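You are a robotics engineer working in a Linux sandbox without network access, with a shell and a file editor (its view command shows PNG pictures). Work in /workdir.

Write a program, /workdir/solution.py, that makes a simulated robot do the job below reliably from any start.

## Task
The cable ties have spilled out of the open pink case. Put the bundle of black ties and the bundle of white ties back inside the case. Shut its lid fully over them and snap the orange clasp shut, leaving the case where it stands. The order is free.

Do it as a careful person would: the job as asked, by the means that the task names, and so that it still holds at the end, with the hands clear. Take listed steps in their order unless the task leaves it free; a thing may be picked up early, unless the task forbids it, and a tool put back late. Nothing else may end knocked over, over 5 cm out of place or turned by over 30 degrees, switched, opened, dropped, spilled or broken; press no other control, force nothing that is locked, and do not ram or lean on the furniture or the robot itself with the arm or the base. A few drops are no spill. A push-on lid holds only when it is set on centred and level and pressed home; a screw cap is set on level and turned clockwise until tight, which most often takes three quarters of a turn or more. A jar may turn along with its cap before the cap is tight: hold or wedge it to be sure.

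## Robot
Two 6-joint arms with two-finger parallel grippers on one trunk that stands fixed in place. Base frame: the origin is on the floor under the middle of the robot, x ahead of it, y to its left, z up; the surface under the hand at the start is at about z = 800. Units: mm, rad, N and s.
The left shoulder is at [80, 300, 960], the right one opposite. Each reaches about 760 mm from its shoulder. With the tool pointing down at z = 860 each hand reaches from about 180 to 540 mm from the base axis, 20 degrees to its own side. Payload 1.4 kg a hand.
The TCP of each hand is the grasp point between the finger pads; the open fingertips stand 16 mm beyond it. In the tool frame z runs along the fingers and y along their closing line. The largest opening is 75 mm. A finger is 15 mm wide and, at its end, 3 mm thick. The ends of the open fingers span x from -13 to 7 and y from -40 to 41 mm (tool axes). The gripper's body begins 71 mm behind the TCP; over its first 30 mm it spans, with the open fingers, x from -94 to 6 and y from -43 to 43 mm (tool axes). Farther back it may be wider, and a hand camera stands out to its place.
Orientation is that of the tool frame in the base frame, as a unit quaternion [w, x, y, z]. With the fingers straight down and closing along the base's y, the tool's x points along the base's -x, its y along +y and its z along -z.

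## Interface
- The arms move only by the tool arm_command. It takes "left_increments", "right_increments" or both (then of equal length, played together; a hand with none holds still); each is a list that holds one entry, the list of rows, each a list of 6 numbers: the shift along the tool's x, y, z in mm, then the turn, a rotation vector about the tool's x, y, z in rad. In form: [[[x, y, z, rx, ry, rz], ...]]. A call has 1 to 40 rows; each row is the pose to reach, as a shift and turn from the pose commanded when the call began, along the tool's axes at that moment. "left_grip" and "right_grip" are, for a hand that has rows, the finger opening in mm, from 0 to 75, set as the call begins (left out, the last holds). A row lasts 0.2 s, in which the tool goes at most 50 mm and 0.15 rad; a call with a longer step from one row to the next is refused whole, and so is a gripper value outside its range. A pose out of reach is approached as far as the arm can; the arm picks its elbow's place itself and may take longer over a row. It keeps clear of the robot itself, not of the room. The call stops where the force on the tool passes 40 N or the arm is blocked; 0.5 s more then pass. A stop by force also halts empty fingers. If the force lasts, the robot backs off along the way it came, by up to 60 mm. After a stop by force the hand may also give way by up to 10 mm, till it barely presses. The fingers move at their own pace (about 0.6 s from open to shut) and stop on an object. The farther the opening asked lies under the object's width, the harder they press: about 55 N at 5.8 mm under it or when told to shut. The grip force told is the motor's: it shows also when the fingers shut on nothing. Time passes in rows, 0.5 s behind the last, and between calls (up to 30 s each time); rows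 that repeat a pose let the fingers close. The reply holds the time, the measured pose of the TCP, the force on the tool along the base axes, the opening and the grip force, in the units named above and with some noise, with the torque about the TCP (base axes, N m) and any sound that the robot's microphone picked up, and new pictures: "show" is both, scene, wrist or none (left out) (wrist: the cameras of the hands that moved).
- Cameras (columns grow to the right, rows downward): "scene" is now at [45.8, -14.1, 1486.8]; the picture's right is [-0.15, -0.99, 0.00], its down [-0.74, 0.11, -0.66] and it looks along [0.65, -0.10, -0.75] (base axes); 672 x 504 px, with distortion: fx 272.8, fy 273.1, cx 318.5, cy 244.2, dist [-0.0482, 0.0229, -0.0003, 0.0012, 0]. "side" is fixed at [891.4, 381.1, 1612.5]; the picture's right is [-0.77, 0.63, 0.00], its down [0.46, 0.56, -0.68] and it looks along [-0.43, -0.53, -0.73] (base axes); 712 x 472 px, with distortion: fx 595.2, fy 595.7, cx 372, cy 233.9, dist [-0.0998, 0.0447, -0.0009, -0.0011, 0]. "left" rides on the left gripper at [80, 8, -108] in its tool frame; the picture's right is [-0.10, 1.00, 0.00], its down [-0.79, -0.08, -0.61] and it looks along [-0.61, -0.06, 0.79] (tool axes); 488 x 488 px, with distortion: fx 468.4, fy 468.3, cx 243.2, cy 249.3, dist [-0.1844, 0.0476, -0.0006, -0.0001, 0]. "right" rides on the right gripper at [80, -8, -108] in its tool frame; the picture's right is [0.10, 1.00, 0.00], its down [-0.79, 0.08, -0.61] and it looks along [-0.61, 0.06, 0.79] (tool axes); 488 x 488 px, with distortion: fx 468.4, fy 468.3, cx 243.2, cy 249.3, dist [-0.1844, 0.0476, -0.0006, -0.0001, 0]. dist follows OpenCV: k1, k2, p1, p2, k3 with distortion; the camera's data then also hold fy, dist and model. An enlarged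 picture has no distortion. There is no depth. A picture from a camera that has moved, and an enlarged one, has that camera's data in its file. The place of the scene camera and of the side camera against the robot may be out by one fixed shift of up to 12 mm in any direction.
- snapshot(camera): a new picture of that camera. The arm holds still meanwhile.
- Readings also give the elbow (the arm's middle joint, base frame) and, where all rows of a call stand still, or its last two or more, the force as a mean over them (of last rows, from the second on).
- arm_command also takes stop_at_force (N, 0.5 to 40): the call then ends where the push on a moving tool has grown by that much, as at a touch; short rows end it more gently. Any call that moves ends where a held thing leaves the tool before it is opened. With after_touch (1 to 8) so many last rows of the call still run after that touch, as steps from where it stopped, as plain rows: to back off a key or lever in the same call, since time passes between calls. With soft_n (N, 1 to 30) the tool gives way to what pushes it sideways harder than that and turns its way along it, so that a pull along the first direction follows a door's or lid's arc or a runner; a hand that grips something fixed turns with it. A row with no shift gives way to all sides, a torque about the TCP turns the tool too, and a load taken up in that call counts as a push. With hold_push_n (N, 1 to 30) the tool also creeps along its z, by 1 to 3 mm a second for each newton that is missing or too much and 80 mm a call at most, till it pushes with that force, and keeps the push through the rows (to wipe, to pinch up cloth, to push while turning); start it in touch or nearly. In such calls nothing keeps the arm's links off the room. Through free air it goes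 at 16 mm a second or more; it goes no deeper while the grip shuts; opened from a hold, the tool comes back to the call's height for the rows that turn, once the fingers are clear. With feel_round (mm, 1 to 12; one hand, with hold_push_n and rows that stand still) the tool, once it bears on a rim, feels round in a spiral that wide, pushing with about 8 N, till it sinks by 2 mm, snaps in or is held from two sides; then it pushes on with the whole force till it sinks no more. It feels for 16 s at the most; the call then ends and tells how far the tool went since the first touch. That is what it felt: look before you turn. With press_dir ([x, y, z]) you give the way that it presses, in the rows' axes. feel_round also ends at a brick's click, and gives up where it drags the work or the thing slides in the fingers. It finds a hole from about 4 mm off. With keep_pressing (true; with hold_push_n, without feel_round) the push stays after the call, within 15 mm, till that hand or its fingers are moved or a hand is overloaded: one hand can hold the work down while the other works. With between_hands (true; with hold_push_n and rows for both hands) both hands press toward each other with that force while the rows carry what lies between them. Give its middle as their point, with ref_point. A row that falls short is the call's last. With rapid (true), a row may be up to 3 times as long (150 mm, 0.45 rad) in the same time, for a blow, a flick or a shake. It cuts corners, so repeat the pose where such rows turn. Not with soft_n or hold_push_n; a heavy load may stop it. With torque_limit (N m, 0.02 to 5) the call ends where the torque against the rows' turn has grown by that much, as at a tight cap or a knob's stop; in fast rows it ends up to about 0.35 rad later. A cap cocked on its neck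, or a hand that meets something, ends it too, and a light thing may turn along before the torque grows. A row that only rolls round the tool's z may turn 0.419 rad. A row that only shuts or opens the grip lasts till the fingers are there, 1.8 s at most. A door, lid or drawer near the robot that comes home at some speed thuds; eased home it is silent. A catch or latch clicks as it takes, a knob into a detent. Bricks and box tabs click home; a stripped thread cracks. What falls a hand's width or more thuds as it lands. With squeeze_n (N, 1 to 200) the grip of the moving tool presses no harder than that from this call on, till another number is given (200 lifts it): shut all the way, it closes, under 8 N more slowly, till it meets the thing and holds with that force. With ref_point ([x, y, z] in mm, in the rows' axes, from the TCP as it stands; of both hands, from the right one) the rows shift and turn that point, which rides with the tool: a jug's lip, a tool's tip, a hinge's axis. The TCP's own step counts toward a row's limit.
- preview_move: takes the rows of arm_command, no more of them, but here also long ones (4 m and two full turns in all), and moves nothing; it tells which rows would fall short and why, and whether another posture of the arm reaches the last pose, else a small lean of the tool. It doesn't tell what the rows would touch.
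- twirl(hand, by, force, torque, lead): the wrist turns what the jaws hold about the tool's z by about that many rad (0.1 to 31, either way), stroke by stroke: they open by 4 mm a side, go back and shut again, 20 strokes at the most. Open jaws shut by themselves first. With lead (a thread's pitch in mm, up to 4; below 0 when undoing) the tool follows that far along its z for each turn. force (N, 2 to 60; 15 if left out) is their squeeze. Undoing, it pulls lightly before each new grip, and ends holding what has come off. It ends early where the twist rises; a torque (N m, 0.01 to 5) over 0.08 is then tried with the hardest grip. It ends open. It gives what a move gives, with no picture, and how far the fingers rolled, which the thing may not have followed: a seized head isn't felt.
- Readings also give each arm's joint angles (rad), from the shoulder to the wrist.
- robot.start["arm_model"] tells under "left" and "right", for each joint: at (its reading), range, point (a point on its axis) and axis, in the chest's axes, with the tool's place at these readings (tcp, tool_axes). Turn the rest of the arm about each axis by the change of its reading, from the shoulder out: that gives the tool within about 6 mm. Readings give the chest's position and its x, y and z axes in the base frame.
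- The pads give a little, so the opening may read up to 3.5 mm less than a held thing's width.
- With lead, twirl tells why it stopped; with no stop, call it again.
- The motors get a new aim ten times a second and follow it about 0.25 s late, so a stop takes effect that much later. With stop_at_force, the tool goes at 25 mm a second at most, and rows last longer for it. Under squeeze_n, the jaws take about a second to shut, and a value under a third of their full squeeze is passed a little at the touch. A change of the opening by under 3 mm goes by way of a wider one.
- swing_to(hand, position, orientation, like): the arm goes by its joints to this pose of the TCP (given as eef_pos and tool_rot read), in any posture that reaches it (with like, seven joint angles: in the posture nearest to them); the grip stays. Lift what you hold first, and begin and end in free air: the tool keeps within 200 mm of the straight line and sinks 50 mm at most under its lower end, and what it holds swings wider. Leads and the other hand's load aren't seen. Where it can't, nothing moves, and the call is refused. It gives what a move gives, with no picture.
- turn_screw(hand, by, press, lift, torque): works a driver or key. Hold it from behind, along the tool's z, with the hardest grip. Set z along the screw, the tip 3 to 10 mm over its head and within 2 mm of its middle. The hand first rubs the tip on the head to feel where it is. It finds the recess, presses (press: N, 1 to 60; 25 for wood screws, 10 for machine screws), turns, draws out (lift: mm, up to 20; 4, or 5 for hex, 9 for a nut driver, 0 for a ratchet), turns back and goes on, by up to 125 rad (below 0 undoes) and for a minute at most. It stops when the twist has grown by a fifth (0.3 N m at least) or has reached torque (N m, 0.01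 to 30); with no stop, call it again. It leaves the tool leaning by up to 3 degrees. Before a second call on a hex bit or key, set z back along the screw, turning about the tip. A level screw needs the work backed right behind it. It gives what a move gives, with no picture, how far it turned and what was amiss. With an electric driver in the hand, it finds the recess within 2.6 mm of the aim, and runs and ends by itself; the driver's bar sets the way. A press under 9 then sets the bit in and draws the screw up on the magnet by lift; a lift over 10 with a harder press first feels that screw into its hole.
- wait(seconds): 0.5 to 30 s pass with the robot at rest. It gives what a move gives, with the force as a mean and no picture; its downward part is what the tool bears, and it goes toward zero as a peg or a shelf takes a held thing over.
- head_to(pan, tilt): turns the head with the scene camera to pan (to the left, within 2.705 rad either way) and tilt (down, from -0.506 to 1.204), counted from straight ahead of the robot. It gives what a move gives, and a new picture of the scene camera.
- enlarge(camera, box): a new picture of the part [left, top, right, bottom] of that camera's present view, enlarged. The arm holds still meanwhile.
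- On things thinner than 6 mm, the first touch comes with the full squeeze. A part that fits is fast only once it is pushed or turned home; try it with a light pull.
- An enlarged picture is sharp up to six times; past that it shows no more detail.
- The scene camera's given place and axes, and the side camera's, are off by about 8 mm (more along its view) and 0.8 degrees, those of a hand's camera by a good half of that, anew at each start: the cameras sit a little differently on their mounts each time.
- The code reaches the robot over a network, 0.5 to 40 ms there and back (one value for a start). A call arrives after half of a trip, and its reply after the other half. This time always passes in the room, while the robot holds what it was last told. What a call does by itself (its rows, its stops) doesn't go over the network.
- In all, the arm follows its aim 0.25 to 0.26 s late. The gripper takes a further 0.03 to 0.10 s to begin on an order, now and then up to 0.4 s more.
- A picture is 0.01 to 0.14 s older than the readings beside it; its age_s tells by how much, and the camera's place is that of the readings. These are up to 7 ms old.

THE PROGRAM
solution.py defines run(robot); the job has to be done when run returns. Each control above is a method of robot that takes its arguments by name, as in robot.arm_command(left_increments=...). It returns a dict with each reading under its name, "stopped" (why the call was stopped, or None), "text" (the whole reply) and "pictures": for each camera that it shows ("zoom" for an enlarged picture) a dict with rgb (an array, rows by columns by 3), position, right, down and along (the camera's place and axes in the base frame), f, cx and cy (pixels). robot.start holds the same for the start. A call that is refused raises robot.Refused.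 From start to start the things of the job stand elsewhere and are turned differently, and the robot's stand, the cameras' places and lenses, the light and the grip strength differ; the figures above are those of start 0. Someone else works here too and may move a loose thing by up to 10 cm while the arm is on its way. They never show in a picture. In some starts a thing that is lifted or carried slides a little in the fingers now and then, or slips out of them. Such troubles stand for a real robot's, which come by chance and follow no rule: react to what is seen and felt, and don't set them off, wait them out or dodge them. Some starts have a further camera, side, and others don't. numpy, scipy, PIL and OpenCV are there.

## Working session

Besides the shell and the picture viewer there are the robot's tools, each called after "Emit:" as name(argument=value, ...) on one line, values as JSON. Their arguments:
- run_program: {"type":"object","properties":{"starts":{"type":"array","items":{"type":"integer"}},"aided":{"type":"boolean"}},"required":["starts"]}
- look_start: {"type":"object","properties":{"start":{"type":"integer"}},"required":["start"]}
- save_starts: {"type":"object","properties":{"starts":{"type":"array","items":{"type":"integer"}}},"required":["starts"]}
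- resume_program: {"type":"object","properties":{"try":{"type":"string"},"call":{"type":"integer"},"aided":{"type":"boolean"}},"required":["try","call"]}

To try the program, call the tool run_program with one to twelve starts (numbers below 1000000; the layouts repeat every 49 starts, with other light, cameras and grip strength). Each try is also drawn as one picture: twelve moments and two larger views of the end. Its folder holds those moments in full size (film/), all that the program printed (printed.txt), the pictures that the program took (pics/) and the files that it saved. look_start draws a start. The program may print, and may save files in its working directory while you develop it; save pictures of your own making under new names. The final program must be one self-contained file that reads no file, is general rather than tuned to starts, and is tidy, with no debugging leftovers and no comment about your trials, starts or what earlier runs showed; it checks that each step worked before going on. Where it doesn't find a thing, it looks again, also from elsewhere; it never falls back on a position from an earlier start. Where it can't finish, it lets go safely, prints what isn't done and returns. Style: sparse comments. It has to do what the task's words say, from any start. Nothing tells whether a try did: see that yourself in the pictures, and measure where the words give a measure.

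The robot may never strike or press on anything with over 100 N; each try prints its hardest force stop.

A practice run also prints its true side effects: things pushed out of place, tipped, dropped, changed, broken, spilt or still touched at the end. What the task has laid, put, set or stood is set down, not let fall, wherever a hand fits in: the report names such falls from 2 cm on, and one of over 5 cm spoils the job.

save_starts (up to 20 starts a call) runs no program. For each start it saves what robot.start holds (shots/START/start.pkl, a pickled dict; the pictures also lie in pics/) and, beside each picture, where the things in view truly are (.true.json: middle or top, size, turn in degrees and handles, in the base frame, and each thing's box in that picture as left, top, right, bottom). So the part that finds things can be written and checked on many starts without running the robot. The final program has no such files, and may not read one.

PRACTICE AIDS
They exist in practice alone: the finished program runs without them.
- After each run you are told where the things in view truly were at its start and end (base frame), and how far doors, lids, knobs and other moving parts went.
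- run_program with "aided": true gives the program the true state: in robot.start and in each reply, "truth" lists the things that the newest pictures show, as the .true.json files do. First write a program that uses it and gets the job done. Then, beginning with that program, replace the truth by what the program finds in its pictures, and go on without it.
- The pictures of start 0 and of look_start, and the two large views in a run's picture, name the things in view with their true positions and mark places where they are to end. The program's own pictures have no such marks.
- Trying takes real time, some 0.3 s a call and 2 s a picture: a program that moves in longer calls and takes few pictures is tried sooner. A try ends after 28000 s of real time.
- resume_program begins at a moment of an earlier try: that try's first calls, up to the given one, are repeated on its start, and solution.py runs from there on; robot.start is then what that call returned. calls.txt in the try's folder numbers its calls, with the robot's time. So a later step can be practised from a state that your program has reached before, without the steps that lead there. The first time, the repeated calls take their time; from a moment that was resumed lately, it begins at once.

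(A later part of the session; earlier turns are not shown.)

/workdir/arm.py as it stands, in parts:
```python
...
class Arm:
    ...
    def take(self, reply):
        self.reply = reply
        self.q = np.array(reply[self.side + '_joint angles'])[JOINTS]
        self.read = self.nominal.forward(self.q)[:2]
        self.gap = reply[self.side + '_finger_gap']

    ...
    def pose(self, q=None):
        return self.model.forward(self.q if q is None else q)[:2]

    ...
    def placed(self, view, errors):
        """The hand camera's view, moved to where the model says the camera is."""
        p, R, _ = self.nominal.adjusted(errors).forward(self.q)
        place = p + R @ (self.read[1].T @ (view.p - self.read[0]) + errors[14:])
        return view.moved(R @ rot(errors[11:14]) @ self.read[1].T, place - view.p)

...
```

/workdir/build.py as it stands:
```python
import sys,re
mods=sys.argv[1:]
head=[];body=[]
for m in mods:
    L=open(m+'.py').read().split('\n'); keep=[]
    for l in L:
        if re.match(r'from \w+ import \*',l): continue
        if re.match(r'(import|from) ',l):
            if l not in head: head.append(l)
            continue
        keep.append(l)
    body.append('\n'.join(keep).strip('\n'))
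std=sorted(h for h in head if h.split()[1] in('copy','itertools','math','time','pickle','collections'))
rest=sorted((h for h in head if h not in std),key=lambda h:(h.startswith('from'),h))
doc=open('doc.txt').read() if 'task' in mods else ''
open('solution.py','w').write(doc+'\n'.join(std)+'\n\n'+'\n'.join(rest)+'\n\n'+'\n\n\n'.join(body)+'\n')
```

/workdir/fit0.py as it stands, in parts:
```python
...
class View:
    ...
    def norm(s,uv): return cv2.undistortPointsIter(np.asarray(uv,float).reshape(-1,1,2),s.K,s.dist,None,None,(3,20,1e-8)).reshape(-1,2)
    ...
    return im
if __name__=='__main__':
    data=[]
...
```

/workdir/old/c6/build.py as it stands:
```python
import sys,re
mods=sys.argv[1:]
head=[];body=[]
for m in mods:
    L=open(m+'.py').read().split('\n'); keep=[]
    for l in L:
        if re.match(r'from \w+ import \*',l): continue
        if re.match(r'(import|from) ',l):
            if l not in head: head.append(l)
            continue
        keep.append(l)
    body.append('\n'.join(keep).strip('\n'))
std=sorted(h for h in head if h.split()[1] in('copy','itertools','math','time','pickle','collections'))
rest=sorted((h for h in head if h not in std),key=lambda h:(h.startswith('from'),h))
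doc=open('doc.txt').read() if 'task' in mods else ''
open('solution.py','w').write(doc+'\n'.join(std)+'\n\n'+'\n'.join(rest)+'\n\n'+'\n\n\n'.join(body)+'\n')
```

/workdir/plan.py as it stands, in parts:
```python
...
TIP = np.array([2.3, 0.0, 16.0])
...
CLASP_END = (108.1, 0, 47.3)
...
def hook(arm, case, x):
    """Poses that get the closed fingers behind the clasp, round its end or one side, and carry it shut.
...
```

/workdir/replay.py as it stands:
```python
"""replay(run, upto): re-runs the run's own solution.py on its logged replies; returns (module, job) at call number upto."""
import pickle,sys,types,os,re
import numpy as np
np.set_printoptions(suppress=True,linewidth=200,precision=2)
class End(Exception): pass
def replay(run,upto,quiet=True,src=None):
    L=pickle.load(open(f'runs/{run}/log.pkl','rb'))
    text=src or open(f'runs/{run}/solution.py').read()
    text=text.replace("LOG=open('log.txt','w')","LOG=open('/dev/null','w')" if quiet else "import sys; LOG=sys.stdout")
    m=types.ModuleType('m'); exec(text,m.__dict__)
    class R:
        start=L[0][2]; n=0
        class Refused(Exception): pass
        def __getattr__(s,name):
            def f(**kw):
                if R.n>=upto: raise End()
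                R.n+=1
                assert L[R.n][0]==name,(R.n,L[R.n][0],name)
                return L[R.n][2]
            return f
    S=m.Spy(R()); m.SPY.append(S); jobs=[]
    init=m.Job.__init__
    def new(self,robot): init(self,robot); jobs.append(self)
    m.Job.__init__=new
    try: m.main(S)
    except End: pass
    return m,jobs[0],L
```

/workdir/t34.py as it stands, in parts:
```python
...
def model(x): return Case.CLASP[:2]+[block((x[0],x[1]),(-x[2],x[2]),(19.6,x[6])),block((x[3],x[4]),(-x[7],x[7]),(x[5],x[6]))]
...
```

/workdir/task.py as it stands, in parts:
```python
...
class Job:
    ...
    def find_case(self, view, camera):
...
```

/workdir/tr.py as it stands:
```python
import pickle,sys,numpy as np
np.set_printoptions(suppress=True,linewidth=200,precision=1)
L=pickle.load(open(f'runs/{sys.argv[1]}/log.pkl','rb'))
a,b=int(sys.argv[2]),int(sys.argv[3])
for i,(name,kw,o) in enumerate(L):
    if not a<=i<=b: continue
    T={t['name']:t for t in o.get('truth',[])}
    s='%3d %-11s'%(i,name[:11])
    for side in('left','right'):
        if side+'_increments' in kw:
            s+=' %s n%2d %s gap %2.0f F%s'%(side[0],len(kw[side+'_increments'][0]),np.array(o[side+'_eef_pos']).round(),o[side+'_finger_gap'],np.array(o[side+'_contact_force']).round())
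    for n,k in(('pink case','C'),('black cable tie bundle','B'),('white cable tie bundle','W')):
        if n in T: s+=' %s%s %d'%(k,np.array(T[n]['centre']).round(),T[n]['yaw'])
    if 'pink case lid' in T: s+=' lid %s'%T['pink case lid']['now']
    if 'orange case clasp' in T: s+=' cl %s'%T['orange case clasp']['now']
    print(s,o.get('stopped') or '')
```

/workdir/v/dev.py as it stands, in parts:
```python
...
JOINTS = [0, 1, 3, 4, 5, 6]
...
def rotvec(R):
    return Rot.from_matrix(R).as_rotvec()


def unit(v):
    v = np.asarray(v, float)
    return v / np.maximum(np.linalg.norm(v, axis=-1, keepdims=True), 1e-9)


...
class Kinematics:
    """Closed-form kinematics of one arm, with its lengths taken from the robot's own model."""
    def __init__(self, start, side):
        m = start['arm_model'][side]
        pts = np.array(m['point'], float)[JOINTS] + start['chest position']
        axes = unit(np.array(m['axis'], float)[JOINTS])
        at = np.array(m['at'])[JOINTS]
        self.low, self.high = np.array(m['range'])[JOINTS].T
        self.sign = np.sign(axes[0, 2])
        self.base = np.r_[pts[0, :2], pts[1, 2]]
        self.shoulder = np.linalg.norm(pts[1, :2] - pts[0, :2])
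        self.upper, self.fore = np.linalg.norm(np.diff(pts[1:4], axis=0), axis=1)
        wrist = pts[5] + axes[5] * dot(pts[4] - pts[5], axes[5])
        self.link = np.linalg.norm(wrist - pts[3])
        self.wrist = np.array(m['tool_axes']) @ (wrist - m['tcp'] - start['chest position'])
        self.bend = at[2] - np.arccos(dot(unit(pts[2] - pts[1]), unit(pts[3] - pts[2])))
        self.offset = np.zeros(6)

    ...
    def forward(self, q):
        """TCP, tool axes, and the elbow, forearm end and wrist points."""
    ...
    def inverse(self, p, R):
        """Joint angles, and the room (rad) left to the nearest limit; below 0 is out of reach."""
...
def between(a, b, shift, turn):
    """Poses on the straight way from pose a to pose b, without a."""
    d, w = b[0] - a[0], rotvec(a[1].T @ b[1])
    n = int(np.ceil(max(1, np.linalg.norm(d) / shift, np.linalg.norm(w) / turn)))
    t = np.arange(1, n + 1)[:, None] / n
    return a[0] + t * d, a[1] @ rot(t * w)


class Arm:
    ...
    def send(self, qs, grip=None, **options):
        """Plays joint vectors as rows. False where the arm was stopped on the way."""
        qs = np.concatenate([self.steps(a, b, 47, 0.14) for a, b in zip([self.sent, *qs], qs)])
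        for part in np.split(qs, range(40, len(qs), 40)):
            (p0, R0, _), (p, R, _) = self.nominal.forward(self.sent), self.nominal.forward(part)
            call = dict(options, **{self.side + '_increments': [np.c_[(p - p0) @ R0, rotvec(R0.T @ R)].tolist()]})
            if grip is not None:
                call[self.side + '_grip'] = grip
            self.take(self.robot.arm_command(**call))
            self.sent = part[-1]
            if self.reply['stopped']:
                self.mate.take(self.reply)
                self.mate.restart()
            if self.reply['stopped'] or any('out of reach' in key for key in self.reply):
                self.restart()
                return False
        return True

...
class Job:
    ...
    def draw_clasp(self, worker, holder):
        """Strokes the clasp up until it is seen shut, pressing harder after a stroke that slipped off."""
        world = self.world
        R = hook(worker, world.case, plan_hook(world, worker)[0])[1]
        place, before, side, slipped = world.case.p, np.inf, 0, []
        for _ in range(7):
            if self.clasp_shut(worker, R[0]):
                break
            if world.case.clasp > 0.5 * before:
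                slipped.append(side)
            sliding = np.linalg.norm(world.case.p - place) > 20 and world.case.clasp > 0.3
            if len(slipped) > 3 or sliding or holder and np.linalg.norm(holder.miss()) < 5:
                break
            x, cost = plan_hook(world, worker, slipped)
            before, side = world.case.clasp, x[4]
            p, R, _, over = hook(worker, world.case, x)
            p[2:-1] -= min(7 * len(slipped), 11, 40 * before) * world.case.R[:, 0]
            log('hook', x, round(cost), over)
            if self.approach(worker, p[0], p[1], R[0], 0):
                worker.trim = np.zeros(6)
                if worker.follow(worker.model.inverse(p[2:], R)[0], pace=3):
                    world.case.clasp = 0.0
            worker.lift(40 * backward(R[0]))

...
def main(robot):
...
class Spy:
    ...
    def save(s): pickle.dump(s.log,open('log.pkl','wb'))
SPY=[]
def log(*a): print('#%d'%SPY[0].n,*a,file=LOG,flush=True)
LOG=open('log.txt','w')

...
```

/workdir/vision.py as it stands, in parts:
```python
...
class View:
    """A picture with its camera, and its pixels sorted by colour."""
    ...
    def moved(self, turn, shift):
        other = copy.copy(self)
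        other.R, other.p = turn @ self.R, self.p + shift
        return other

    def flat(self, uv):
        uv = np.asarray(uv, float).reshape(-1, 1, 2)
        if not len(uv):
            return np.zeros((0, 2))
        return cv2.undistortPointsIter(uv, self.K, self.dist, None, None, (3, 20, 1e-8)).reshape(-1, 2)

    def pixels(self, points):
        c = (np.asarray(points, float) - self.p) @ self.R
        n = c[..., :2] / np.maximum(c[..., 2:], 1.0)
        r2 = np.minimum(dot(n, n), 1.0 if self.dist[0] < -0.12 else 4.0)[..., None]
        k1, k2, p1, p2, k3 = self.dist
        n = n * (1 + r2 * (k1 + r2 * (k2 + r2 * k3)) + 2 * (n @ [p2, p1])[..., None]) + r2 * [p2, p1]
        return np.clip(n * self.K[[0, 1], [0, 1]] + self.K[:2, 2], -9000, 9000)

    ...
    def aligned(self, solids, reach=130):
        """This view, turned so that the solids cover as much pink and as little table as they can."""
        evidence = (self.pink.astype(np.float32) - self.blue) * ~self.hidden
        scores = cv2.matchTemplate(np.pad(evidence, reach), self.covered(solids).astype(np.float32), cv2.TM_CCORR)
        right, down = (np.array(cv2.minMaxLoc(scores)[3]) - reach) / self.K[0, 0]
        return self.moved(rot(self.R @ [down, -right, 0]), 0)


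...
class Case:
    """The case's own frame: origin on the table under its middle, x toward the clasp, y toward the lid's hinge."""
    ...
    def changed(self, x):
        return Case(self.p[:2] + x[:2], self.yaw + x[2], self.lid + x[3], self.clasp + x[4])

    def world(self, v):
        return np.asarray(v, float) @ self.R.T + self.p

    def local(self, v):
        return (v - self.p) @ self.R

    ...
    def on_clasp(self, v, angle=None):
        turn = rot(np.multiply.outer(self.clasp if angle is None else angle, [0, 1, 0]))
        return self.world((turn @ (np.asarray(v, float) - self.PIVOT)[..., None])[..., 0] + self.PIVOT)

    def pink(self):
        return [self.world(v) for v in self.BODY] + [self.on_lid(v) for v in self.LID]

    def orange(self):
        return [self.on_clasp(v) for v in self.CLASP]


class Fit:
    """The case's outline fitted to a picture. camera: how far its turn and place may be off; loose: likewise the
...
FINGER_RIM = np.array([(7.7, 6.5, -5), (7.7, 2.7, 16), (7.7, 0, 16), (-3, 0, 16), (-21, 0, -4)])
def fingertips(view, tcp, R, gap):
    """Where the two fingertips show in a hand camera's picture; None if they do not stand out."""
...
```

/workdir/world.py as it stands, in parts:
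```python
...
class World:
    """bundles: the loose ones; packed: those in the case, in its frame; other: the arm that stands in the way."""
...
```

```bash
cd /workdir && python3 sm.py 049; grep -E "clasp|hook|share|lid " runs/049_start106/log.txt | cut -c1-170; grep -E "clasp|hook|share|lid " runs/049_start108/log.txt | cut -c1-170; ls runs/048_start108/pics | grep png | tr '\n' ' '; awk '{printf "%s:%s:%s ", $1,$2,substr($4,1,4)}' runs/048_start108/calls.txt | cut -d' ' -f70-
```

```text
049_start110 c2 G25 R c7 G25 R [#73thud] lid-0 share6l share7l cl71 h(5,0.8) cl5 h(2,0.5) cl2 S2 
049_start108 c5 G25 R c9 G25 inplace0.077 R [#67thud] lid0 share8l share9l cl71 h(6,0.8) cl4 h(5,0.0) cl1 S1 
049_start106 c3 G0 c3 G25 R c5 G25 R [#82thud] lid0 share9r share6l cl71 h(5,0.8) cl1 S18 share4r cl1 S18 share16r cl-0 S17 share22l cl2 S17 Stopped: the clasp is not shut over the lid. Not done: shutt
#78 plan_lid right [44.71 23.84  0.16  0.12 -0.01 -1.03] 1.5
#87 lid 0.0 case d[0. 1. 0.] dyaw 0.0 tilt 0 lid -0.0 clasp 70.0
#87 share 9 right [-30.58   0.76   0.51  -0.01  -0.22]
#93 share 6 left [-26.98  -0.58   0.14  -0.     1.81]
#102 clasp 1.15 70.59314373358131 case d[0. 0. 0.] dyaw 0.0 tilt 0 lid -0.0 clasp 70.0
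#102 hook [12.    1.1   0.12  1.15 -0.12 11.  ] 5 0.7958548511831645
#110 clasp 0.46 0.7702225060355341 case d[1. 0. 0.] dyaw 1.0 tilt 0 lid -0.0 clasp 0.0
#115 clasp in survey 17.581834468810207 case d[1. 0. 0.] dyaw 1.0 tilt 0 lid -0.0 clasp 0.0
#115 share 4 right [-41.5    0.24   0.54  -0.15  -0.56]
#126 clasp 0.64 1.4348777432430673 case d[1. 0. 0.] dyaw 1.0 tilt 0 lid -0.0 clasp 0.0
#131 clasp in survey 17.66284284744917 case d[1. 0. 0.] dyaw 1.0 tilt 0 lid -0.0 clasp 0.0
#131 share 16 right [-42.03   0.57   0.55  -0.12  -0.58]
#141 clasp 0.67 -0.34252865391088866 case d[1. 0. 0.] dyaw 1.0 tilt 0 lid -0.0 clasp 0.1
#146 clasp in survey 17.059116521247045 case d[1. 0. 0.] dyaw 1.0 tilt 0 lid -0.0 clasp 0.1
#146 share 22 left [-19.23  21.28   0.82   0.9    0.56]
#153 clasp 0.56 1.7803743876593665 case d[1. 0. 0.] dyaw 1.0 tilt 0 lid -0.0 clasp 0.1
#158 clasp in survey 17.429300286377956 case d[1. 0. 0.] dyaw 1.0 tilt 0 lid -0.0 clasp 0.1
#64 plan_lid right [45.51 24.6   0.4   0.59 -0.   -1.69] 5.4
#73 lid 0.34780195311561457 case d[3. 3. 0.] dyaw -1.0 tilt 0 lid -0.0 clasp 70.0
#73 share 8 left [-28.54   0.06   0.71  -0.     1.9 ]
#79 share 9 left [-42.46   2.2    0.79  -0.     1.83]
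#90 clasp 1.19 71.3254573319278 case d[4. 3. 0.] dyaw -1.0 tilt 0 lid -0.0 clasp 70.0
#90 hook [12.    1.   -0.59  1.32 -0.27  9.52] 6 0.7841985082333358
#98 clasp 0.55 3.9794872495437716 case d[9. 0. 0.] dyaw 0.0 tilt 0 lid -0.0 clasp 3.2
#98 hook [12.    0.75 -0.49  1.9   0.31 11.  ] 5 0.0
#108 clasp 0.61 0.6599124236587083 case d[11. -1.  0.] dyaw 0.0 tilt 0 lid -0.0 clasp 0.0
#113 clasp in survey 1.1481513043116396 case d[11. -1.  0.] dyaw 0.0 tilt 0 lid -0.0 clasp 0.0
000_left.png 000_right.png 000_scene.png 000_side.png 004_scene.png 005_zoom.png 009_right.png 012_right.png 016_right.png 027_right.png 031_right.png 042_right.png 046_right.png 058_right.png 062_right.png 075_right.png 078_scene.png 079_zoom.png 090_scene.png 091_zoom.png 095_left.png 099_left.png 113_left.png 123_left.png 134_left.png 148_left.png 162_left.png 167_scene.png 168_zoom.png 176_left.png 185_left.png 195_left.png 207_left.png 212_scene.png 213_zoom.png 216_right.png 225_right.png 235_right.png 238_scene.png 239_zoom.png 70:151.9:arm_ 71:153.0:head 72:153.0:enla 73:164.1:arm_ 74:165.6:wait 75:165.6:snap 76:173.9:arm_ 77:175.4:wait 78:175.4:snap 79:187.6:arm_ 80:193.2:arm_ 81:194.4:arm_ 82:195.1:arm_ 83:196.1:arm_ 84:196.9:arm_ 85:198.0:arm_ 86:200.1:arm_ 87:207.4:arm_ 88:208.9:wait 89:209.0:snap 90:214.0:arm_ 91:215.1:arm_ 92:215.9:arm_ 93:217.0:arm_ 94:223.3:arm_ 95:224.2:arm_ 96:228.8:arm_ 97:230.4:wait 98:230.4:snap 99:235.9:arm_ 100:237.0:arm_ 101:237.8:arm_ 102:238.9:arm_ 103:246.4:arm_ 104:247.3:arm_ 105:251.6:arm_ 106:253.1:wait 107:253.1:snap 108:264.1:arm_ 109:265.2:arm_ 110:265.9:arm_ 111:266.6:arm_ 112:268.0:arm_ 113:268.7:arm_ 114:277.2:arm_ 115:279.8:arm_ 116:280.7:arm_ 117:285.0:arm_ 118:286.6:wait 119:286.6:snap 120:296.3:arm_ 121:297.4:arm_ 122:298.2:arm_ 123:298.9:arm_ 124:300.2:arm_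 125:301.0:arm_ 126:309.5:arm_ 127:312.3:arm_ 128:313.4:arm_ 129:317.8:arm_ 130:319.3:wait 131:319.3:snap 132:325.7:arm_ 133:327.0:arm_ 134:332.6:arm_ 135:333.6:head 136:333.7:enla 137:351.8:arm_ 138:352.9:arm_ 139:354.0:arm_ 140:356.2:arm_ 141:363.5:arm_ 142:365.0:wait 143:365.0:snap 144:369.4:arm_ 145:370.6:arm_ 146:371.9:arm_ 147:378.3:arm_ 148:379.2:arm_ 149:383.3:arm_ 150:384.8:wait 151:384.9:snap 152:390.8:arm_ 153:391.9:arm_ 154:393.2:arm_ 155:393.9:arm_ 156:401.7:arm_ 157:402.6:arm_ 158:407.6:arm_ 159:409.1:wait 160:409.2:snap 161:413.8:arm_ 162:415.0:arm_ 163:415.7:arm_ 164:416.5:arm_ 165:417.3:arm_ 166:418.6:arm_ 167:427.2:arm_ 168:428.1:arm_ 169:432.6:arm_ 170:434.2:wait 171:434.2:snap 172:440.5:arm_ 173:441.9:arm_ 174:447.4:arm_ 175:448.4:head 176:448.4:enla 177:462.0:arm_ 178:463.5:wait 179:463.6:snap 180:466.0:arm_ 181:467.1:arm_ 182:468.3:arm_ 183:474.4:arm_ 184:475.3:arm_ 185:476.8:arm_ 186:478.3:wait 187:478.3:snap 188:483.9:arm_ 189:485.0:arm_ 190:485.7:arm_ 191:486.9:arm_ 192:487.6:arm_ 193:491.9:arm_ 194:492.9:arm_ 195:496.3:arm_ 196:497.8:wait 197:497.8:snap 198:502.8:arm_ 199:503.9:head 200:503.9:enla 
```

```bash
cd /workdir && cat > t87.py <<'E'
# case fits in the saved pictures of an unaided run; draws crops
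import sys,json,glob,numpy as np,cv2
from PIL import Image
from task import *
np.set_printoptions(suppress=True,linewidth=200,precision=1)
def load(f):
    d=json.load(open(f[:-4]+'.json')); d['rgb']=np.array(Image.open(f).convert('RGB')); return View(d)
run=sys.argv[1]; case=None; sight=None; tiles=[]
for f in sorted(glob.glob(f'runs/{run}/pics/*.png')):
    n=int(f.split('/')[-1][:3]); kind=f.split('_')[-1][:-4]
    if n==0 or kind in('scene','side'): continue
    v=load(f)
    if kind=='zoom':
        class J: world=World(None,case)
        fit=Job.find_case(J,v.moved(*sight) if sight else v,(0,0) if sight else (0.012,9))
        sight=sight or (fit.view.R@v.R.T,fit.view.p-v.p)
    elif n<int(sys.argv[2]): continue
    else:
        fit=max((Fit(w,case,(0.06,15),(0,0,0.1,0.3)) for w in (v,v.aligned(case.pink()))),key=lambda f:f.length*f.share)
    case=fit.case if kind=='zoom' else case.changed([0,0,0,0,fit.case.clasp-case.clasp])
    print(n,kind,case.p[:2],np.degrees([case.yaw,fit.case.lid,fit.case.clasp,fit.cov[10,10]**.5]),fit.length,round(fit.share,2))
    if n>=int(sys.argv[2]):
        c=fit.view.pixels(fit.case.world([100,0,28])).astype(int); r=int(fit.view.K[0,0]*60/np.linalg.norm(fit.view.p-case.p))
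        im=np.array(Image.open(f).convert('RGB')); s=120/r
        t=cv2.warpAffine(im,np.float32([[s,0,120-s*c[0]],[0,s,120-s*c[1]]]),(240,240),flags=cv2.INTER_CUBIC)
        for b in fit.case.orange(): cv2.polylines(t,[cv2.convexHull(((fit.view.pixels(b)-c)*s+120).astype(np.int32))],True,(0,255,0),1)
        cv2.putText(t,'%d %s %.0f'%(n,kind,np.degrees(fit.case.clasp)),(3,14),0,.5,(255,255,0),1); tiles.append(t)
tiles+=[0*tiles[0]]*(-len(tiles)%5)
Image.fromarray(np.vstack([np.hstack(tiles[i:i+5]) for i in range(0,len(tiles),5)])).save('v/t87.png')
E
OMP_NUM_THREADS=1 python3 t87.py 048_start108 100
```

```text
5 zoom [ 706.9 -148.6] [167.4 110.1  72.2   1.3] 832 0.99
79 zoom [ 706.9 -151.2] [167.3 110.1  72.2   1.1] 836 0.98
91 zoom [ 713.6 -146.8] [166.3   0.3  71.4   1.2] 636 0.99
113 left [ 713.6 -146.8] [166.3  -0.   70.6   1.2] 708 1.0
123 left [ 713.6 -146.8] [166.3  -0.2  70.    1.2] 728 1.0
134 left [ 713.6 -146.8] [166.3  -0.1  70.6   1.2] 680 0.99
148 left [ 713.6 -146.8] [166.3  -0.8  64.7   0.7] 440 0.98
162 left [ 713.6 -146.8] [166.3   0.5  70.6   1.4] 684 1.0
168 zoom [ 734.1 -158. ] [168.7   0.3  71.6   1.2] 604 0.99
176 left [ 734.1 -158. ] [168.7  -0.7  71.    1.1] 628 0.99
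185 left [ 734.1 -158. ] [168.7  -0.6  71.3   1.3] 640 0.99
195 left [ 734.1 -158. ] [168.7   1.5  70.    1.2] 620 1.0
207 left [ 734.1 -158. ] [168.7  -0.6  55.5   0.9] 576 0.99
213 zoom [ 751.7 -168.6] [174.7   0.3  55.9   0.9] 604 0.99
216 right [ 751.7 -168.6] [174.7  -1.   57.9   1.4] 620 0.99
225 right [ 751.7 -168.6] [174.7  -0.8   8.2   0.5] 644 0.98
235 right [ 751.7 -168.6] [174.7   0.4   0.4   0.6] 452 0.91
239 zoom [ 767.4 -169.3] [173.9   0.3   1.    1. ] 544 0.94
```

View /workdir/v/t87.png

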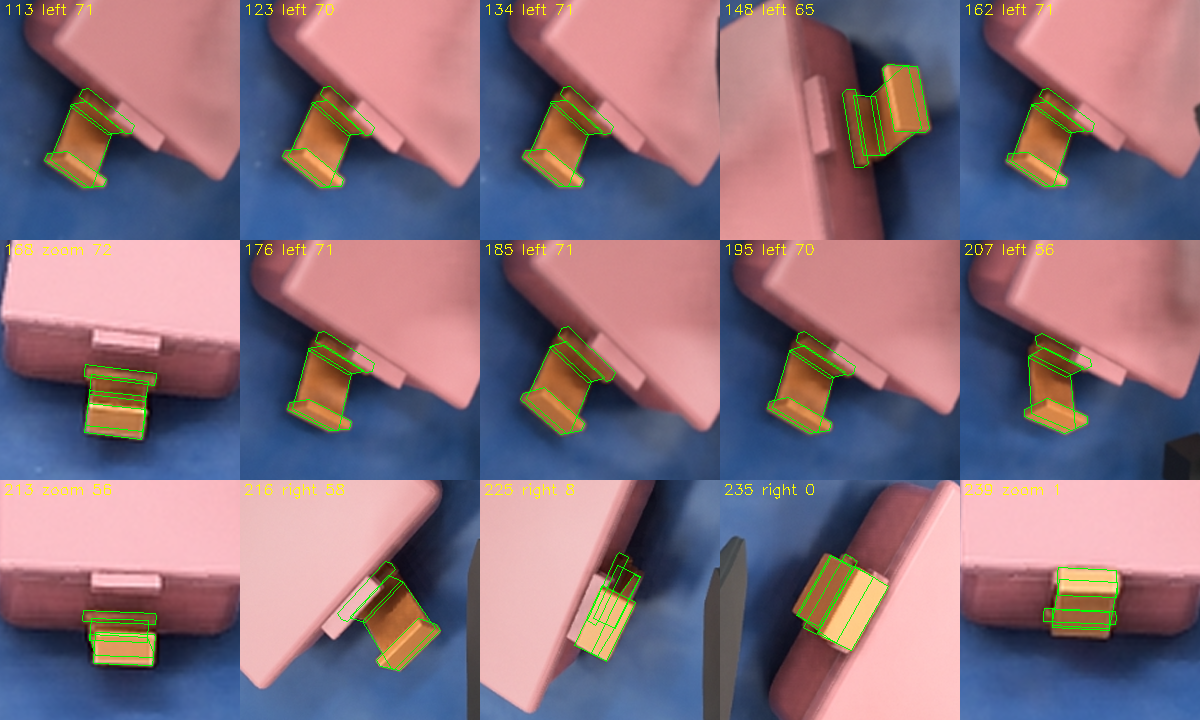

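```bash
cd /workdir && python3 build.py kin vision arm world plan && cat >> solution.py <<'E'

import pickle
def run(robot):
    o=robot.wait(seconds=0.5)
    v=View(robot.snapshot(camera='scene')['pictures']['scene']); c=v.pixels([600,-130,820])
    out=[o,robot.enlarge(camera='scene',box=[int(c[0]-35),int(c[1]-30),int(c[0]+35),int(c[1]+30)]),robot.snapshot(camera='left')]
    v=View(robot.snapshot(camera='side')['pictures']['side']); c=v.pixels([600,-130,820])
    out.append(robot.enlarge(camera='side',box=[int(c[0]-50),int(c[1]-45),int(c[0]+50),int(c[1]+45)]))
    pickle.dump(out,open('log.pkl','wb'))
    print({k:v for k,v in o.items() if k.startswith('left')})
E
```

```text
(no output)
```

Emit:
resume_program(try="048_start108", call=93, aided=true)

```text
start 108: the program ran to its end; ended at 218 s after 6 calls; force stops 0; side effects: tie case lid is still touched; picture: runs/050_start108/film.png
truly, at the start (base frame, mm): black cable tie bundle middle [365.0, 11.0, 806.0], turned -138.0 degrees; pink case middle [713.0, -153.0, 818.0], turned 168.0 degrees; white cable tie bundle middle [617.0, -15.0, 806.0], turned 34.0 degrees; pink case lid middle [695.0, -234.0, 889.0], turned to 110.0 degrees (shut 0.0, open 110.0); orange case clasp middle [603.0, -129.0, 815.0], turned to 70.0 degrees (shut 0.0, open 70.0); wound stator middle [470.0, -379.0, 824.0], turned 178.0 degrees; green pen middle [392.0, 188.0, 804.0], turned -110.0 degrees; wound stator middle [514.0, -380.0, 861.0], turned -92.0 degrees; wound stator middle [558.0, -379.0, 898.0], turned 179.0 degrees; wound stator middle [425.0, -472.0, 824.0], turned 179.0 degrees; wound stator middle [558.0, -380.0, 824.0], turned -89.0 degrees; wound stator middle [469.0,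 -471.0, 861.0], turned -88.0 degrees; wound stator middle [513.0, -472.0, 898.0], turned -180.0 degrees; wound stator middle [513.0, -472.0, 824.0], turned 179.0 degrees; wound stator middle [602.0, -379.0, 861.0], turned 179.0 degrees; wound stator middle [602.0, -381.0, 935.0], turned 180.0 degrees
truly, at the end (base frame, mm): pink case middle [720.0, -151.0, 818.0], turned 167.0 degrees; pink case lid middle [719.0, -150.0, 841.0], turned to -0.0 degrees (shut 0.0, open 110.0); orange case clasp middle [611.0, -125.0, 815.0], turned to 70.0 degrees (shut 0.0, open 70.0); black-grip vice lever middle [858.0, 0.0, 930.0], turned to 0.0 degrees (shut 0.0, open 100.0); wound stator middle [690.0, -379.0, 861.0], turned -179.0 degrees; wound stator middle [734.0, -379.0, 898.0], turned -92.0 degrees; wound stator middle [734.0, -380.0, 824.0], turned -89.0 degrees; wound stator middle [778.0, -379.0, 861.0], turned -92.0 degrees; wound stator middle [646.0, -379.0, 824.0], turned -90.0 degrees; wound stator middle [646.0, -379.0, 898.0], turned -88.0 degrees; wound stator middle [690.0, -380.0, 935.0], turned -179.0 degrees; wound stator middle [778.0, -380.0, 935.0], turned 178.0 degrees; wound stator middle [602.0, -379.0, 861.0], turned 179.0 degrees; wound stator middle [822.0, -379.0, 898.0], turned 179.0 degrees; wound stator middle [822.0, -380.0, 824.0], turned -90.0 degrees; wound stator middle [602.0, -381.0, 935.0], turned 180.0 degrees
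truly, parts that move: pink case lid turns from 0 (shut) to 110 (open) degrees: 110 at the start, -0 to 110 on the way, -0 at the end; orange case clasp turns from 0 (shut) to 70 (open) degrees: 70 at the start, 70 to 70 on the way, 70 at the end; black-grip vice lever turns from 0 (shut) to 100 (open) degrees: 0 at the start, 0 to 0 on the way, 0 at the end
{'left_eef_pos': [574.3, -110.5, 825.2], 'left_tool_rot': [0.452, 0.874, 0.171, 0.038], 'left_contact_force': [-4.8, 4.3, 0.8], 'left_mean force': [-5.65, 4.52, 1.75], 'left_moment': [0.02, 0.0, -0.07], 'left_finger_gap': 0.0, 'left_grip_force': 41.5, 'left_joint angles': [0.595, 1.045, 0.0, 1.236, 0.047, 1.025, -1.918], 'left_elbow': [268.7, 159.3, 1093.5]}
```

```bash
cd /workdir && python3 - <<'E'
import pickle,numpy as np,cv2
from PIL import Image
L=pickle.load(open('runs/050_start108/log.pkl','rb'))
ims=[cv2.resize(list(o['pictures'].values())[0]['rgb'],(480,430),interpolation=cv2.INTER_AREA) for o in L[1:]]
Image.fromarray(np.hstack(ims)).save('v/pic.png')
E
python3 tr.py 049_start108 90 97 | cut -c1-200
```

```text
 90 snapshot    C[ 717. -150.  818.] 167 B[ 720. -130.  810.] 169 W[ 712. -169.  810.] -13 lid -0.0 cl 70.0 
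 91 arm_command l n19 [565. -93. 849.] gap  0 F[-5.  4.  3.] C[ 717. -150.  818.] 167 B[ 720. -130.  810.] 169 W[ 712. -169.  810.] -13 lid -0.0 cl 70.0 
 92 arm_command l n 3 [ 567. -108.  828.] gap  0 F[-6.  4.  3.] C[ 717. -150.  818.] 167 B[ 720. -130.  810.] 169 W[ 712. -169.  810.] -13 lid -0.0 cl 70.0 
 93 arm_command l n 3 [ 570. -114.  819.] gap  0 F[-4.  3.  2.] C[ 717. -150.  818.] 167 B[ 720. -130.  810.] 169 W[ 712. -169.  810.] -13 lid -0.0 cl 70.0 
 94 arm_command l n29 [ 591. -119.  840.] gap  0 F[ 8. -4. -3.] C[ 722. -153.  818.] 168 B[ 725. -133.  810.] 170 W[ 717. -171.  810.] -12 lid -0.0 cl 3.2 
 95 arm_command l n 2 [586. -99. 871.] gap  0 F[10. -7. -2.] C[ 722. -153.  818.] 168 B[ 725. -133.  810.] 170 W[ 717. -171.  810.] -12 lid -0.0 cl 3.2 
 96 arm_command l n18 [603. -40. 983.] gap 75 F[ 1. -1.  2.] C[ 722. -153.  818.] 168 B[ 725. -133.  810.] 170 W[ 717. -171.  810.] -12 lid -0.0 cl 3.2 
 97 wait        C[ 722. -153.  818.] 168 B[ 725. -133.  810.] 170 W[ 717. -171.  810.] -12 lid -0.0 cl 3.2 
```

View /workdir/v/pic.png

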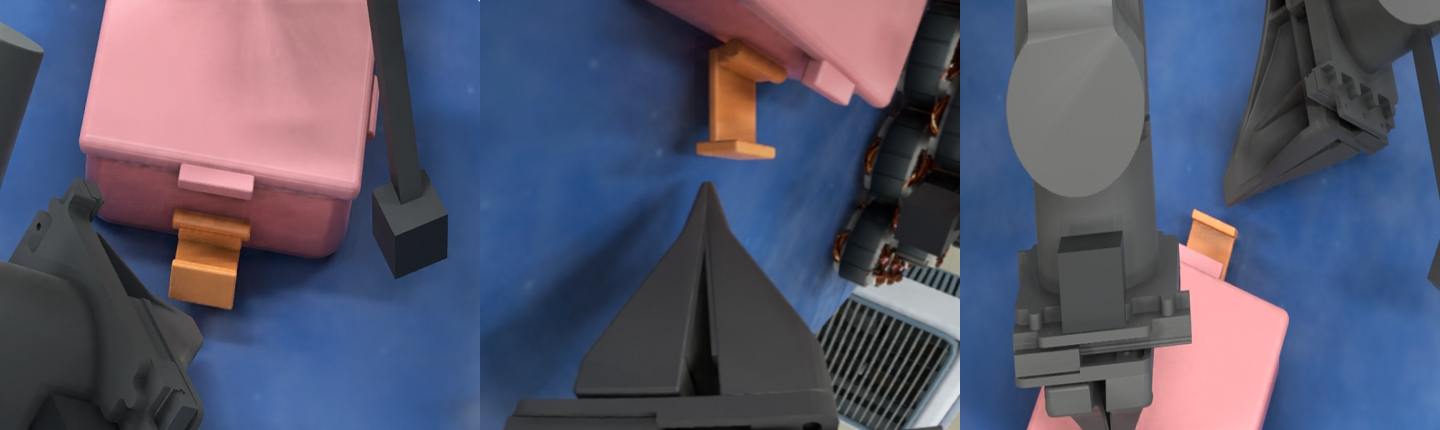

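```bash
cd /workdir && cat > t88.py <<'E'
import pickle,numpy as np
from task import *
np.set_printoptions(suppress=True,linewidth=200,precision=1)
L=pickle.load(open('runs/050_start108/log.pkl','rb'))
o=L[0]; p=np.array(o['left_eef_pos']); R=Rot.from_quat(np.roll(o['left_tool_rot'],-1)).as_matrix()
case=Case([720,-151],np.radians(167),0)
print('read tip',case.local(p+R@TIP),'z',case.R.T@R[:,2]*10,'x',case.R.T@R[:,0]*10)
v=View(L[2]['pictures']['left'])
for w in (v,v.aligned(case.pink())):
    f=Fit(w,case,(0.06,15),(0,0,0.02,0.02)); T=f.view.R@v.R.T
    tip=f.view.p+T@(p+R@TIP-v.p)
    J=np.c_[-np.cross(tip-f.view.p,np.eye(3)).T*-1,np.eye(3)]
    print(f.length,f.share,'seen tip',case.local(tip),'sd',np.sqrt(np.diag(f.cov)[3:6]),np.degrees(rotvec(T)))
    print('tip px predicted',v.pixels(p+R@np.array([7.7,0,16])))
# triangulation of the finger's corner
px=np.array([226*488/480,182*488/430]); print('tip px seen',px)
s=View(L[3]['pictures']['zoom']); fs=Fit(s.aligned(case.pink(),200),case,(0.03,10),(0,0,0.02,0.02)); print(fs.length,fs.share)
ps=np.array([(1229-960)*s.size[0]/480,204*s.size[1]/430])
A=[];b=[]
for view,uv in((f.view,px),(fs.view,ps)):
    d=unit(view.R@np.r_[view.flat(uv)[0],1]); P=np.eye(3)-np.outer(d,d); A.append(P); b.append(P@view.p)
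x=np.linalg.lstsq(np.vstack(A),np.concatenate(b),rcond=None)[0]; print('triangulated corner',case.local(x), 'clasp end',case.local(case.on_clasp(CLASP_END)))
class Rb: start=pickle.load(open('runs/049_start108/log.pkl','rb'))[0][2]
a=Job(Rb()).arms[1]
pp,RR,_,over=hook(a,case,np.array([12,1,-.59,1.32,-.27,9.52])); print('plan of the good run',case.local(pp+RR@TIP),case.R.T@RR[0][:,2]*10,case.R.T@RR[0][:,0]*10,over)
E
OMP_NUM_THREADS=1 python3 t88.py
```

```text
read tip [142.9   3.4  15.6] z [-3.9  7.1 -5.9] x [-8.4 -5.4 -0.9]
204 0.9946524064171123 seen tip [140.7   3.   14.3] sd [0.8 0.6 1.1] [-0.6  0.4 -0.2]
tip px predicted [239.3 190.6]
204 0.9946524064171123 seen tip [140.7   3.   14.4] sd [0.6 0.6 1.1] [-0.5  0.4 -0.2]
tip px predicted [239.3 190.6]
tip px seen [229.8 206.5]
216 1.0
triangulated corner [141.2  -3.5  14.5] clasp end [130.9  -0.   17.2]
plan of the good run [[154.6  -9.8  41.1]
 [145.    8.9   7.1]
 [127.5   8.9   7.1]
 [126.    8.9  13.7]
 [123.    8.9  20. ]
 [118.9   8.9  25.7]
 [114.3   8.9  30.4]
 [110.5   9.   33.6]
 [106.2   9.1  36.1]
 [121.2   9.1  36.1]] [-4.1  7.9 -4.5] [-6.2 -6.  -5. ] 0.758281618709551
```

```bash
cd /workdir && cat > emu.py <<'E'
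"""emu.py RUN START_LOG [last picture]: runs the dev build on an unaided run's saved pictures, with an ideal arm in between."""
import sys,json,glob,pickle,types,numpy as np
from PIL import Image
np.set_printoptions(suppress=True,linewidth=200,precision=2)
class End(Exception): pass
def emulate(run,start,last=9999,patch=lambda s:s,src='v/dev.py'):
    text=patch(open(src).read().replace("LOG=open('log.txt','w')","import sys; LOG=sys.stdout"))
    m=types.ModuleType('m'); exec(text,m.__dict__)
    files=[f for f in sorted(glob.glob(f'runs/{run}/pics/*.png')) if 0<int(f.split('/')[-1][:3])<=last]
    def pic(f):
        d=json.load(open(f[:-4]+'.json')); d['rgb']=np.array(Image.open(f).convert('RGB')); return d
    start={k:v for k,v in start.items() if k!='truth'}
    K={s:m.Kinematics(start,s) for s in('left','right')}
    def cam(d): return np.array(d['position']),m.Rot.from_matrix(np.array([d['right'],d['down'],d['along']]).T).as_matrix()
    q={s:np.array(start[s+'_joint angles'])[m.JOINTS] for s in K}; gap={s:75. for s in K}; mount={}
    for s in K:
        p,R,_=K[s].forward(q[s]); c,C=cam(start['pictures'][s]); mount[s]=R.T@(c-p),R.T@C
    jobs=[]
    class Robot:
        class Refused(Exception): pass
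        def reply(s,**more):
            o=dict(stopped=None,**more)
            for a in K: o[a+'_joint angles']=np.insert(q[a],2,0); o[a+'_finger_gap']=gap[a]
            return o
        def arm_command(s,**kw):
            for a in K:
                if a+'_increments' in kw:
                    arm=[x for x in jobs[0].arms if x.side==a][0]; q[a]=arm.aim.copy()
                    import inspect
                    names=[f.function for f in inspect.stack()[:8]]
                    if 'press' in names: q[a]=q[a]-[0,0.05,0,0,0,0]
                    if a+'_grip' in kw: gap[a]=25. if kw[a+'_grip']==0 and 'pick' in names else kw[a+'_grip']
            return s.reply()
        def wait(s,seconds):
            if not files: raise End()
            a=files[0].split('_')[-1][:-4]
            if a in K:
                c,C=cam(json.load(open(files[0][:-4]+'.json'))); R=C@mount[a][1].T; q[a]=K[a].inverse(c-R@mount[a][0],R)[0]
            return s.reply()
        def shot(s,name):
            if not files: raise End()
            f=files.pop(0); assert f.endswith(name+'.png'),(f,name); S.n=int(f.split('/')[-1][:3])-1
            return s.reply(pictures={name:pic(f)})
        def snapshot(s,camera): return s.shot(camera)
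        def head_to(s,**kw): return s.shot('scene')
        def enlarge(s,**kw): return s.shot('zoom')
    Robot.start=start
    S=m.Spy(Robot()); m.SPY.append(S); init=m.Job.__init__
    def new(self,robot): init(self,robot); jobs.append(self)
    m.Job.__init__=new
    try: m.main(S)
    except End: pass
    return m,jobs[0]
if __name__=='__main__':
    s=pickle.load(open(sys.argv[2],'rb')); s=s[0][2] if isinstance(s,list) else s
    emulate(sys.argv[1],s,int(sys.argv[3]) if len(sys.argv)>3 else 9999,
        lambda t:t.replace("            log('hook', x, round(cost), over)\n","            log('hook', x, round(cost), over, 'tip', world.case.local(p[1]+R[0]@TIP), 'z', world.case.R.T@R[0][:,2], 'read', worker.nominal.forward(worker.model.inverse(p[1],R[0])[0])[0], np.degrees(worker.errors[:6]), worker.errors[6:11])\n"))
E
OMP_NUM_THREADS=1 python3 emu.py 048_start108 runs/049_start108/log.pkl 2>&1 | grep -vE "survey (black|white)|inside|plan_look" | tail -42 | cut -c1-250
```

```text
#99 look case 720 0.99 [ 3.5 -0.3  0. ] [ 0.2 70.8] gaze -0.84
#99 share 9 left [-9.15 -0.07  0.89  0.12 -0.03]
#113 look case 660 1.0 [ 3.4 -0.4  0. ] [-0.3 70.7] gaze -0.82
#113 clasp 1.26 70.72440178560178 
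#113 hook [12.    0.81 -0.46  1.74 -0.11  8.92] 6 0.8211683128964119 tip [145.49   6.76   4.72] z [-0.43  0.66 -0.62] read [ 573.33 -112.52  825.75] [-0.52  1.42 -0.75 -0.19 -1.41 -1.51] [ 0.    1.32 -4.68  4.2  -1.79]
#123 look case 664 1.0 [ 3.5 -1.8  0. ] [-0.5 69.3] gaze -0.85
#123 clasp 1.24 69.2706190972967 
#123 hook [12.    0.94 -0.61  1.41 -0.39 10.28] 9 0.801402302177498 tip [146.24   8.82   7.07] z [-0.38  0.79 -0.48] read [ 577.34 -115.95  826.93] [-0.59  1.46 -0.73 -0.27 -1.55 -1.43] [-0.29  0.9  -4.67  3.81 -2.32]
#134 look case 640 0.99 [ 8.  -2.1  0. ] [-0.5 69.8] gaze -0.83
#134 clasp 1.32 69.77249942980579 
#134 hook [12.    1.1  -0.31  1.45 -0.83 11.  ] 10 0.019434325270744488 tip [135.47  16.79  24.12] z [-0.66  0.62 -0.43] read [ 588.58 -131.15  844.07] [-0.62  1.41 -0.67 -0.28 -1.61 -1.43] [-0.32  0.92 -4.96  3.7  -2.57]
#148 look case 472 1.0 [-4.2 -6.8  0. ] [ 1.  65.2] gaze -0.76
#148 clasp 0.71 65.20314894368867 
#148 hook [12.    0.85 -0.61  1.89  1.03 11.  ] 8 0.6875682547989725 tip [136.86 -14.     5.26] z [-0.31  0.79 -0.54] read [ 594.77 -109.19  822.65] [-0.68  1.08 -0.54  0.15 -1.59 -1.56] [-1.47  0.52 -2.84  1.76 -1.31]
#162 look case 672 1.0 [10.1 -0.2  0. ] [-0.4 70.1] gaze -0.81
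#162 clasp 1.26 70.14267242341299 
#168 clasp in survey 71.44189834914387 
#168 share 21 left [3.77 2.68 0.9  0.11 0.12]
#176 look case 628 0.99 [5.8 1.  0. ] [ 0.1 70.6] gaze -0.76
#176 clasp 1.1 70.59379637678704 
#176 hook [12.    1.03 -0.63  1.45 -0.14  9.34] 6 0.778988716325147 tip [144.96   8.48   6.08] z [-0.38  0.83 -0.42] read [ 593.82 -128.55  822.96] [-0.77  1.09 -0.62  0.24 -1.69 -1.62] [-1.75 -0.23 -3.06  0.61 -2.  ]
#185 look case 636 0.99 [ 1.4 -1.5  0. ] [-0.6 71.3] gaze -0.83
#185 clasp 1.32 71.34183457677436 
#185 hook [12.    1.1  -0.64  1.35  0.05 10.91] 9 0.7453718825010082 tip [146.04   8.52   6.19] z [-0.38  0.85 -0.36] read [ 593.82 -131.08  822.16] [-0.69  1.08 -0.62  0.08 -1.64 -1.5 ] [-1.84 -0.46 -2.55  1.31 -2.3 ]
#195 look case 636 1.0 [ 7.3 -0.5  0. ] [ 1.3 69.7] gaze -0.79
#195 clasp 1.17 69.71530289433682 
#195 hook [12.    1.1  -0.18  1.49 -1.12  9.86] 10 0.014596734079960942 tip [134.35  16.47  23.43] z [-0.71  0.54 -0.45] read [ 604.   -146.07  842.06] [-0.61  1.13 -0.67  0.27 -1.54 -1.51] [-1.56 -0.49 -2.6   2.05 -2.19]
#207 look case 572 0.99 [ 8.7 -8.4  0. ] [-0.5 55.2] gaze -0.78
#207 clasp 0.9 55.21304143235254 
#213 clasp in survey 55.96357149461458 
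#213 share 29 right None
#216 look case 608 1.0 [ 2.6 -2.2  0. ] [-1.  57.9] gaze -0.9
#216 clasp 1.48 57.90546206935333 
#216 hook [12.    0.37 -0.07  1.9  -0.31 10.99] 4 0.8017924584517038 tip [145.37   0.02  11.23] z [-0.37 -0.04 -0.93] read [ 611.63 -157.51  837.74] [-1.36  0.69  0.17  2.7  -1.87 -1.37] [ 2.87  2.06 -0.71  6.88 -0.78]
#225 look case 620 0.98 [ 9.7 -4.8  0. ] [-0.8  8.2] gaze -0.83
#225 clasp 0.57 8.212121531790878 
#225 hook [12.    0.59  0.45 -0.02 -0.04 10.69] 3 0.5047445689210709 tip [137.05  -2.84  32.26] z [-0.35 -0.57 -0.75] read [ 630.36 -163.49  854.92] [-1.33  0.72  0.15  2.71 -1.86 -1.36] [ 2.96  2.17 -1.34  6.75 -0.47]
#235 look case 460 0.91 [3.7 2.9 0. ] [0.5 0.5] gaze -0.77
#235 clasp 0.62 0.5280987930155562 
#239 clasp in survey 0.9619831499367525 
#239 slide [-53.8  22.5   0. ] 
#239 plan_shove right [-42.     8.     1.1    0.11  -1.9 ] 703.6
```

```bash
cd /workdir && cat > t89.py <<'E'
from emu import *
import io,contextlib,cv2
G=pickle.load(open('runs/049_start108/log.pkl','rb'))
with contextlib.redirect_stdout(io.StringIO()): m,job=emulate('048_start108',G[0][2],113)
L=pickle.load(open('runs/050_start108/log.pkl','rb'))
import replay
m2,job2,_=replay.replay('049_start108',91)
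for name,j in(('failed',job),('good',job2)):
    a=j.arms[1]; a.take(L[2]); raw=m.View(L[2]['pictures']['left']); v=a.placed(raw,a.errors); case=j.world.case
    p,R=a.pose(); print(name,'errors',np.degrees(a.errors[:6]),a.errors[6:11],np.degrees(a.errors[11:14]),a.errors[14:],'looks',a.looks)
    print(' model tip',case.local(p+R@m.TIP),'px',v.pixels(p+R@[7.7,0,16]))
    f=m.Fit(v,case,(0.06,15),(0,0,0.02,0.02)); T=f.view.R@v.R.T
    print(' seen tip',case.local(f.view.p+T@(p+R@m.TIP-v.p)),'camera shift',(f.view.p-v.p)@case.R,'turn',np.degrees(m.rotvec(T))@case.R,f.length)
E
OMP_NUM_THREADS=1 python3 t89.py; OMP_NUM_THREADS=1 python3 emu.py 048_start108 runs/049_start108/log.pkl 113 | tail -7 | cut -c1-120;  grep "look case" runs/049_start108/log.txt | tail -6
```

```text
#91 share 9 left [-15.2    0.35   0.91   0.11   0.05]
#95 look case 560 1.0 [-0.1 -0.   0. ] [ 1.3 70.5] gaze -0.7
#99 look case 720 0.99 [ 3.5 -0.3  0. ] [ 0.2 70.8] gaze -0.84
#99 share 9 left [-9.15 -0.07  0.89  0.12 -0.03]
#113 look case 660 1.0 [ 3.4 -0.4  0. ] [-0.3 70.7] gaze -0.82
#113 clasp 1.26 70.72440178560178 
#113 hook [12.    0.81 -0.46  1.74 -0.11  8.92] 6 0.8211683128964119 tip [145.49   6.76   4.72] z [-0.43  0.66 -0.62] re
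#61 look case 728 1.0 [-3.9  0.2  0. ] [109.7  19.8] gaze -0.85
#76 look case 576 1.0 [ 0.  -0.1  0. ] [ 1.6 69.9] gaze -0.72
#79 look case 736 0.99 [0.4 1.6 0. ] [ 0.3 71.8] gaze -0.84
#90 look case 724 1.0 [ 2.  -1.6  0. ] [-0.  71.3] gaze -0.82
#98 look case 636 0.98 [ 5.1 -2.6  0. ] [0. 4.] gaze -0.83
#108 look case 620 0.94 [ 2.1 -1.6  0. ] [0.1 0.7] gaze -0.82Traceback (most recent call last):
  File "/workdir/t89.py", line 9, in <module>
    a=j.arms[1]; a.take(L[2]); raw=m.View(L[2]['pictures']['left']); v=a.placed(raw,a.errors); case=j.world.case
                 ~~~~~~^^^^^^
  File "<string>", line 503, in take
KeyError: 'left_joint angles'
```

```bash
cd /workdir && sed -i 's/a.take(L\[2\])/a.take(L[0])/' t89.py && OMP_NUM_THREADS=1 python3 t89.py
```

```text
failed errors [-0.52  1.42 -0.75 -0.19 -1.41 -1.51] [ 0.    1.32 -4.68  4.2  -1.79] [-0.02 -0.34  0.08] [10.57  8.1  -4.97] looks 3
 model tip [145.15   4.9    5.92] px [219.23 208.71]
 seen tip [148.35  29.52   3.48] camera shift [-8.53 27.06 -3.8 ] turn [-1.   -5.71 -1.69] 80
good errors [ 0.03  0.5  -0.06  0.   -0.81 -1.5 ] [ 2.67  1.33 -7.19 10.48  1.08] [-0.03 -0.49 -0.13] [5.77 3.36 3.43] looks 3
 model tip [140.94   2.88  14.37] px [230.35 208.19]
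 seen tip [146.42   1.31  13.87] camera shift [ 7.11 -3.23 -2.74] turn [ 0.97 -0.3   0.93] 204
```

```bash
cd /workdir && cat > t90.py <<'E'
import sys,json,glob,pickle,numpy as np,cv2
from PIL import Image
from task import *
np.set_printoptions(suppress=True,linewidth=200,precision=1)
def pic(f):
    d=json.load(open(f[:-4]+'.json')); d['rgb']=np.array(Image.open(f).convert('RGB')); return d
st=pickle.load(open('runs/049_start108/log.pkl','rb'))[0][2]
K=Kinematics(st,'left'); p,R,_=K.forward(np.array(st['left_joint angles'])[JOINTS]); v=View(st['pictures']['left']); mc,mR=R.T@(v.p-p),R.T@v.R
tiles=[]
for f in sorted(glob.glob('runs/048_start108/pics/*_left.png')):
    v=View(pic(f)); R=v.R@mR.T; p=v.p-R@mc
    tips=(FINGER_RIM[2]+[0,37.5,0])*[[1,-1,1],[1,1,1]]; nom=v.pixels(p+tips@R.T)
    seen=fingertips(v,p,R,75)
    px=None if seen is None else v.pixels(v.p+100*np.c_[seen,[1,1]]@v.R.T)
    print(f[-12:],None if px is None else (px-nom).ravel())
    im=pic(f)['rgb'].copy()
    if px is not None:
        for u in px: cv2.circle(im,tuple(u.astype(int)),5,(0,255,0),1)
    if len(tiles)<3: tiles.append(im)
Image.fromarray(np.hstack(tiles)).save('v/pic.png')
E
OMP_NUM_THREADS=1 python3 t90.py
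```

```text
000_left.png [-11.4  18.4 -10.6  20.2]
095_left.png [-11.4  18.6 -32.8  21.6]
099_left.png [-11.4  18.4 -11.4  19.4]
113_left.png [-11.4  18.4 -10.8  18.4]
123_left.png [-11.4  18.4 -10.6  19.2]
134_left.png [-11.4  18.4 -10.6  19.6]
148_left.png [-10.4  19.6 -11.6  19.6]
162_left.png [-11.2  18.4 -43.4 -27.6]
176_left.png [-11.2  18.4 -11.2  18.6]
185_left.png [-10.6  18.2 -26.6 -37.4]
195_left.png [-11.4  18.4 -11.   18.4]
207_left.png [-11.4  18.2 -10.6  19.6]
```

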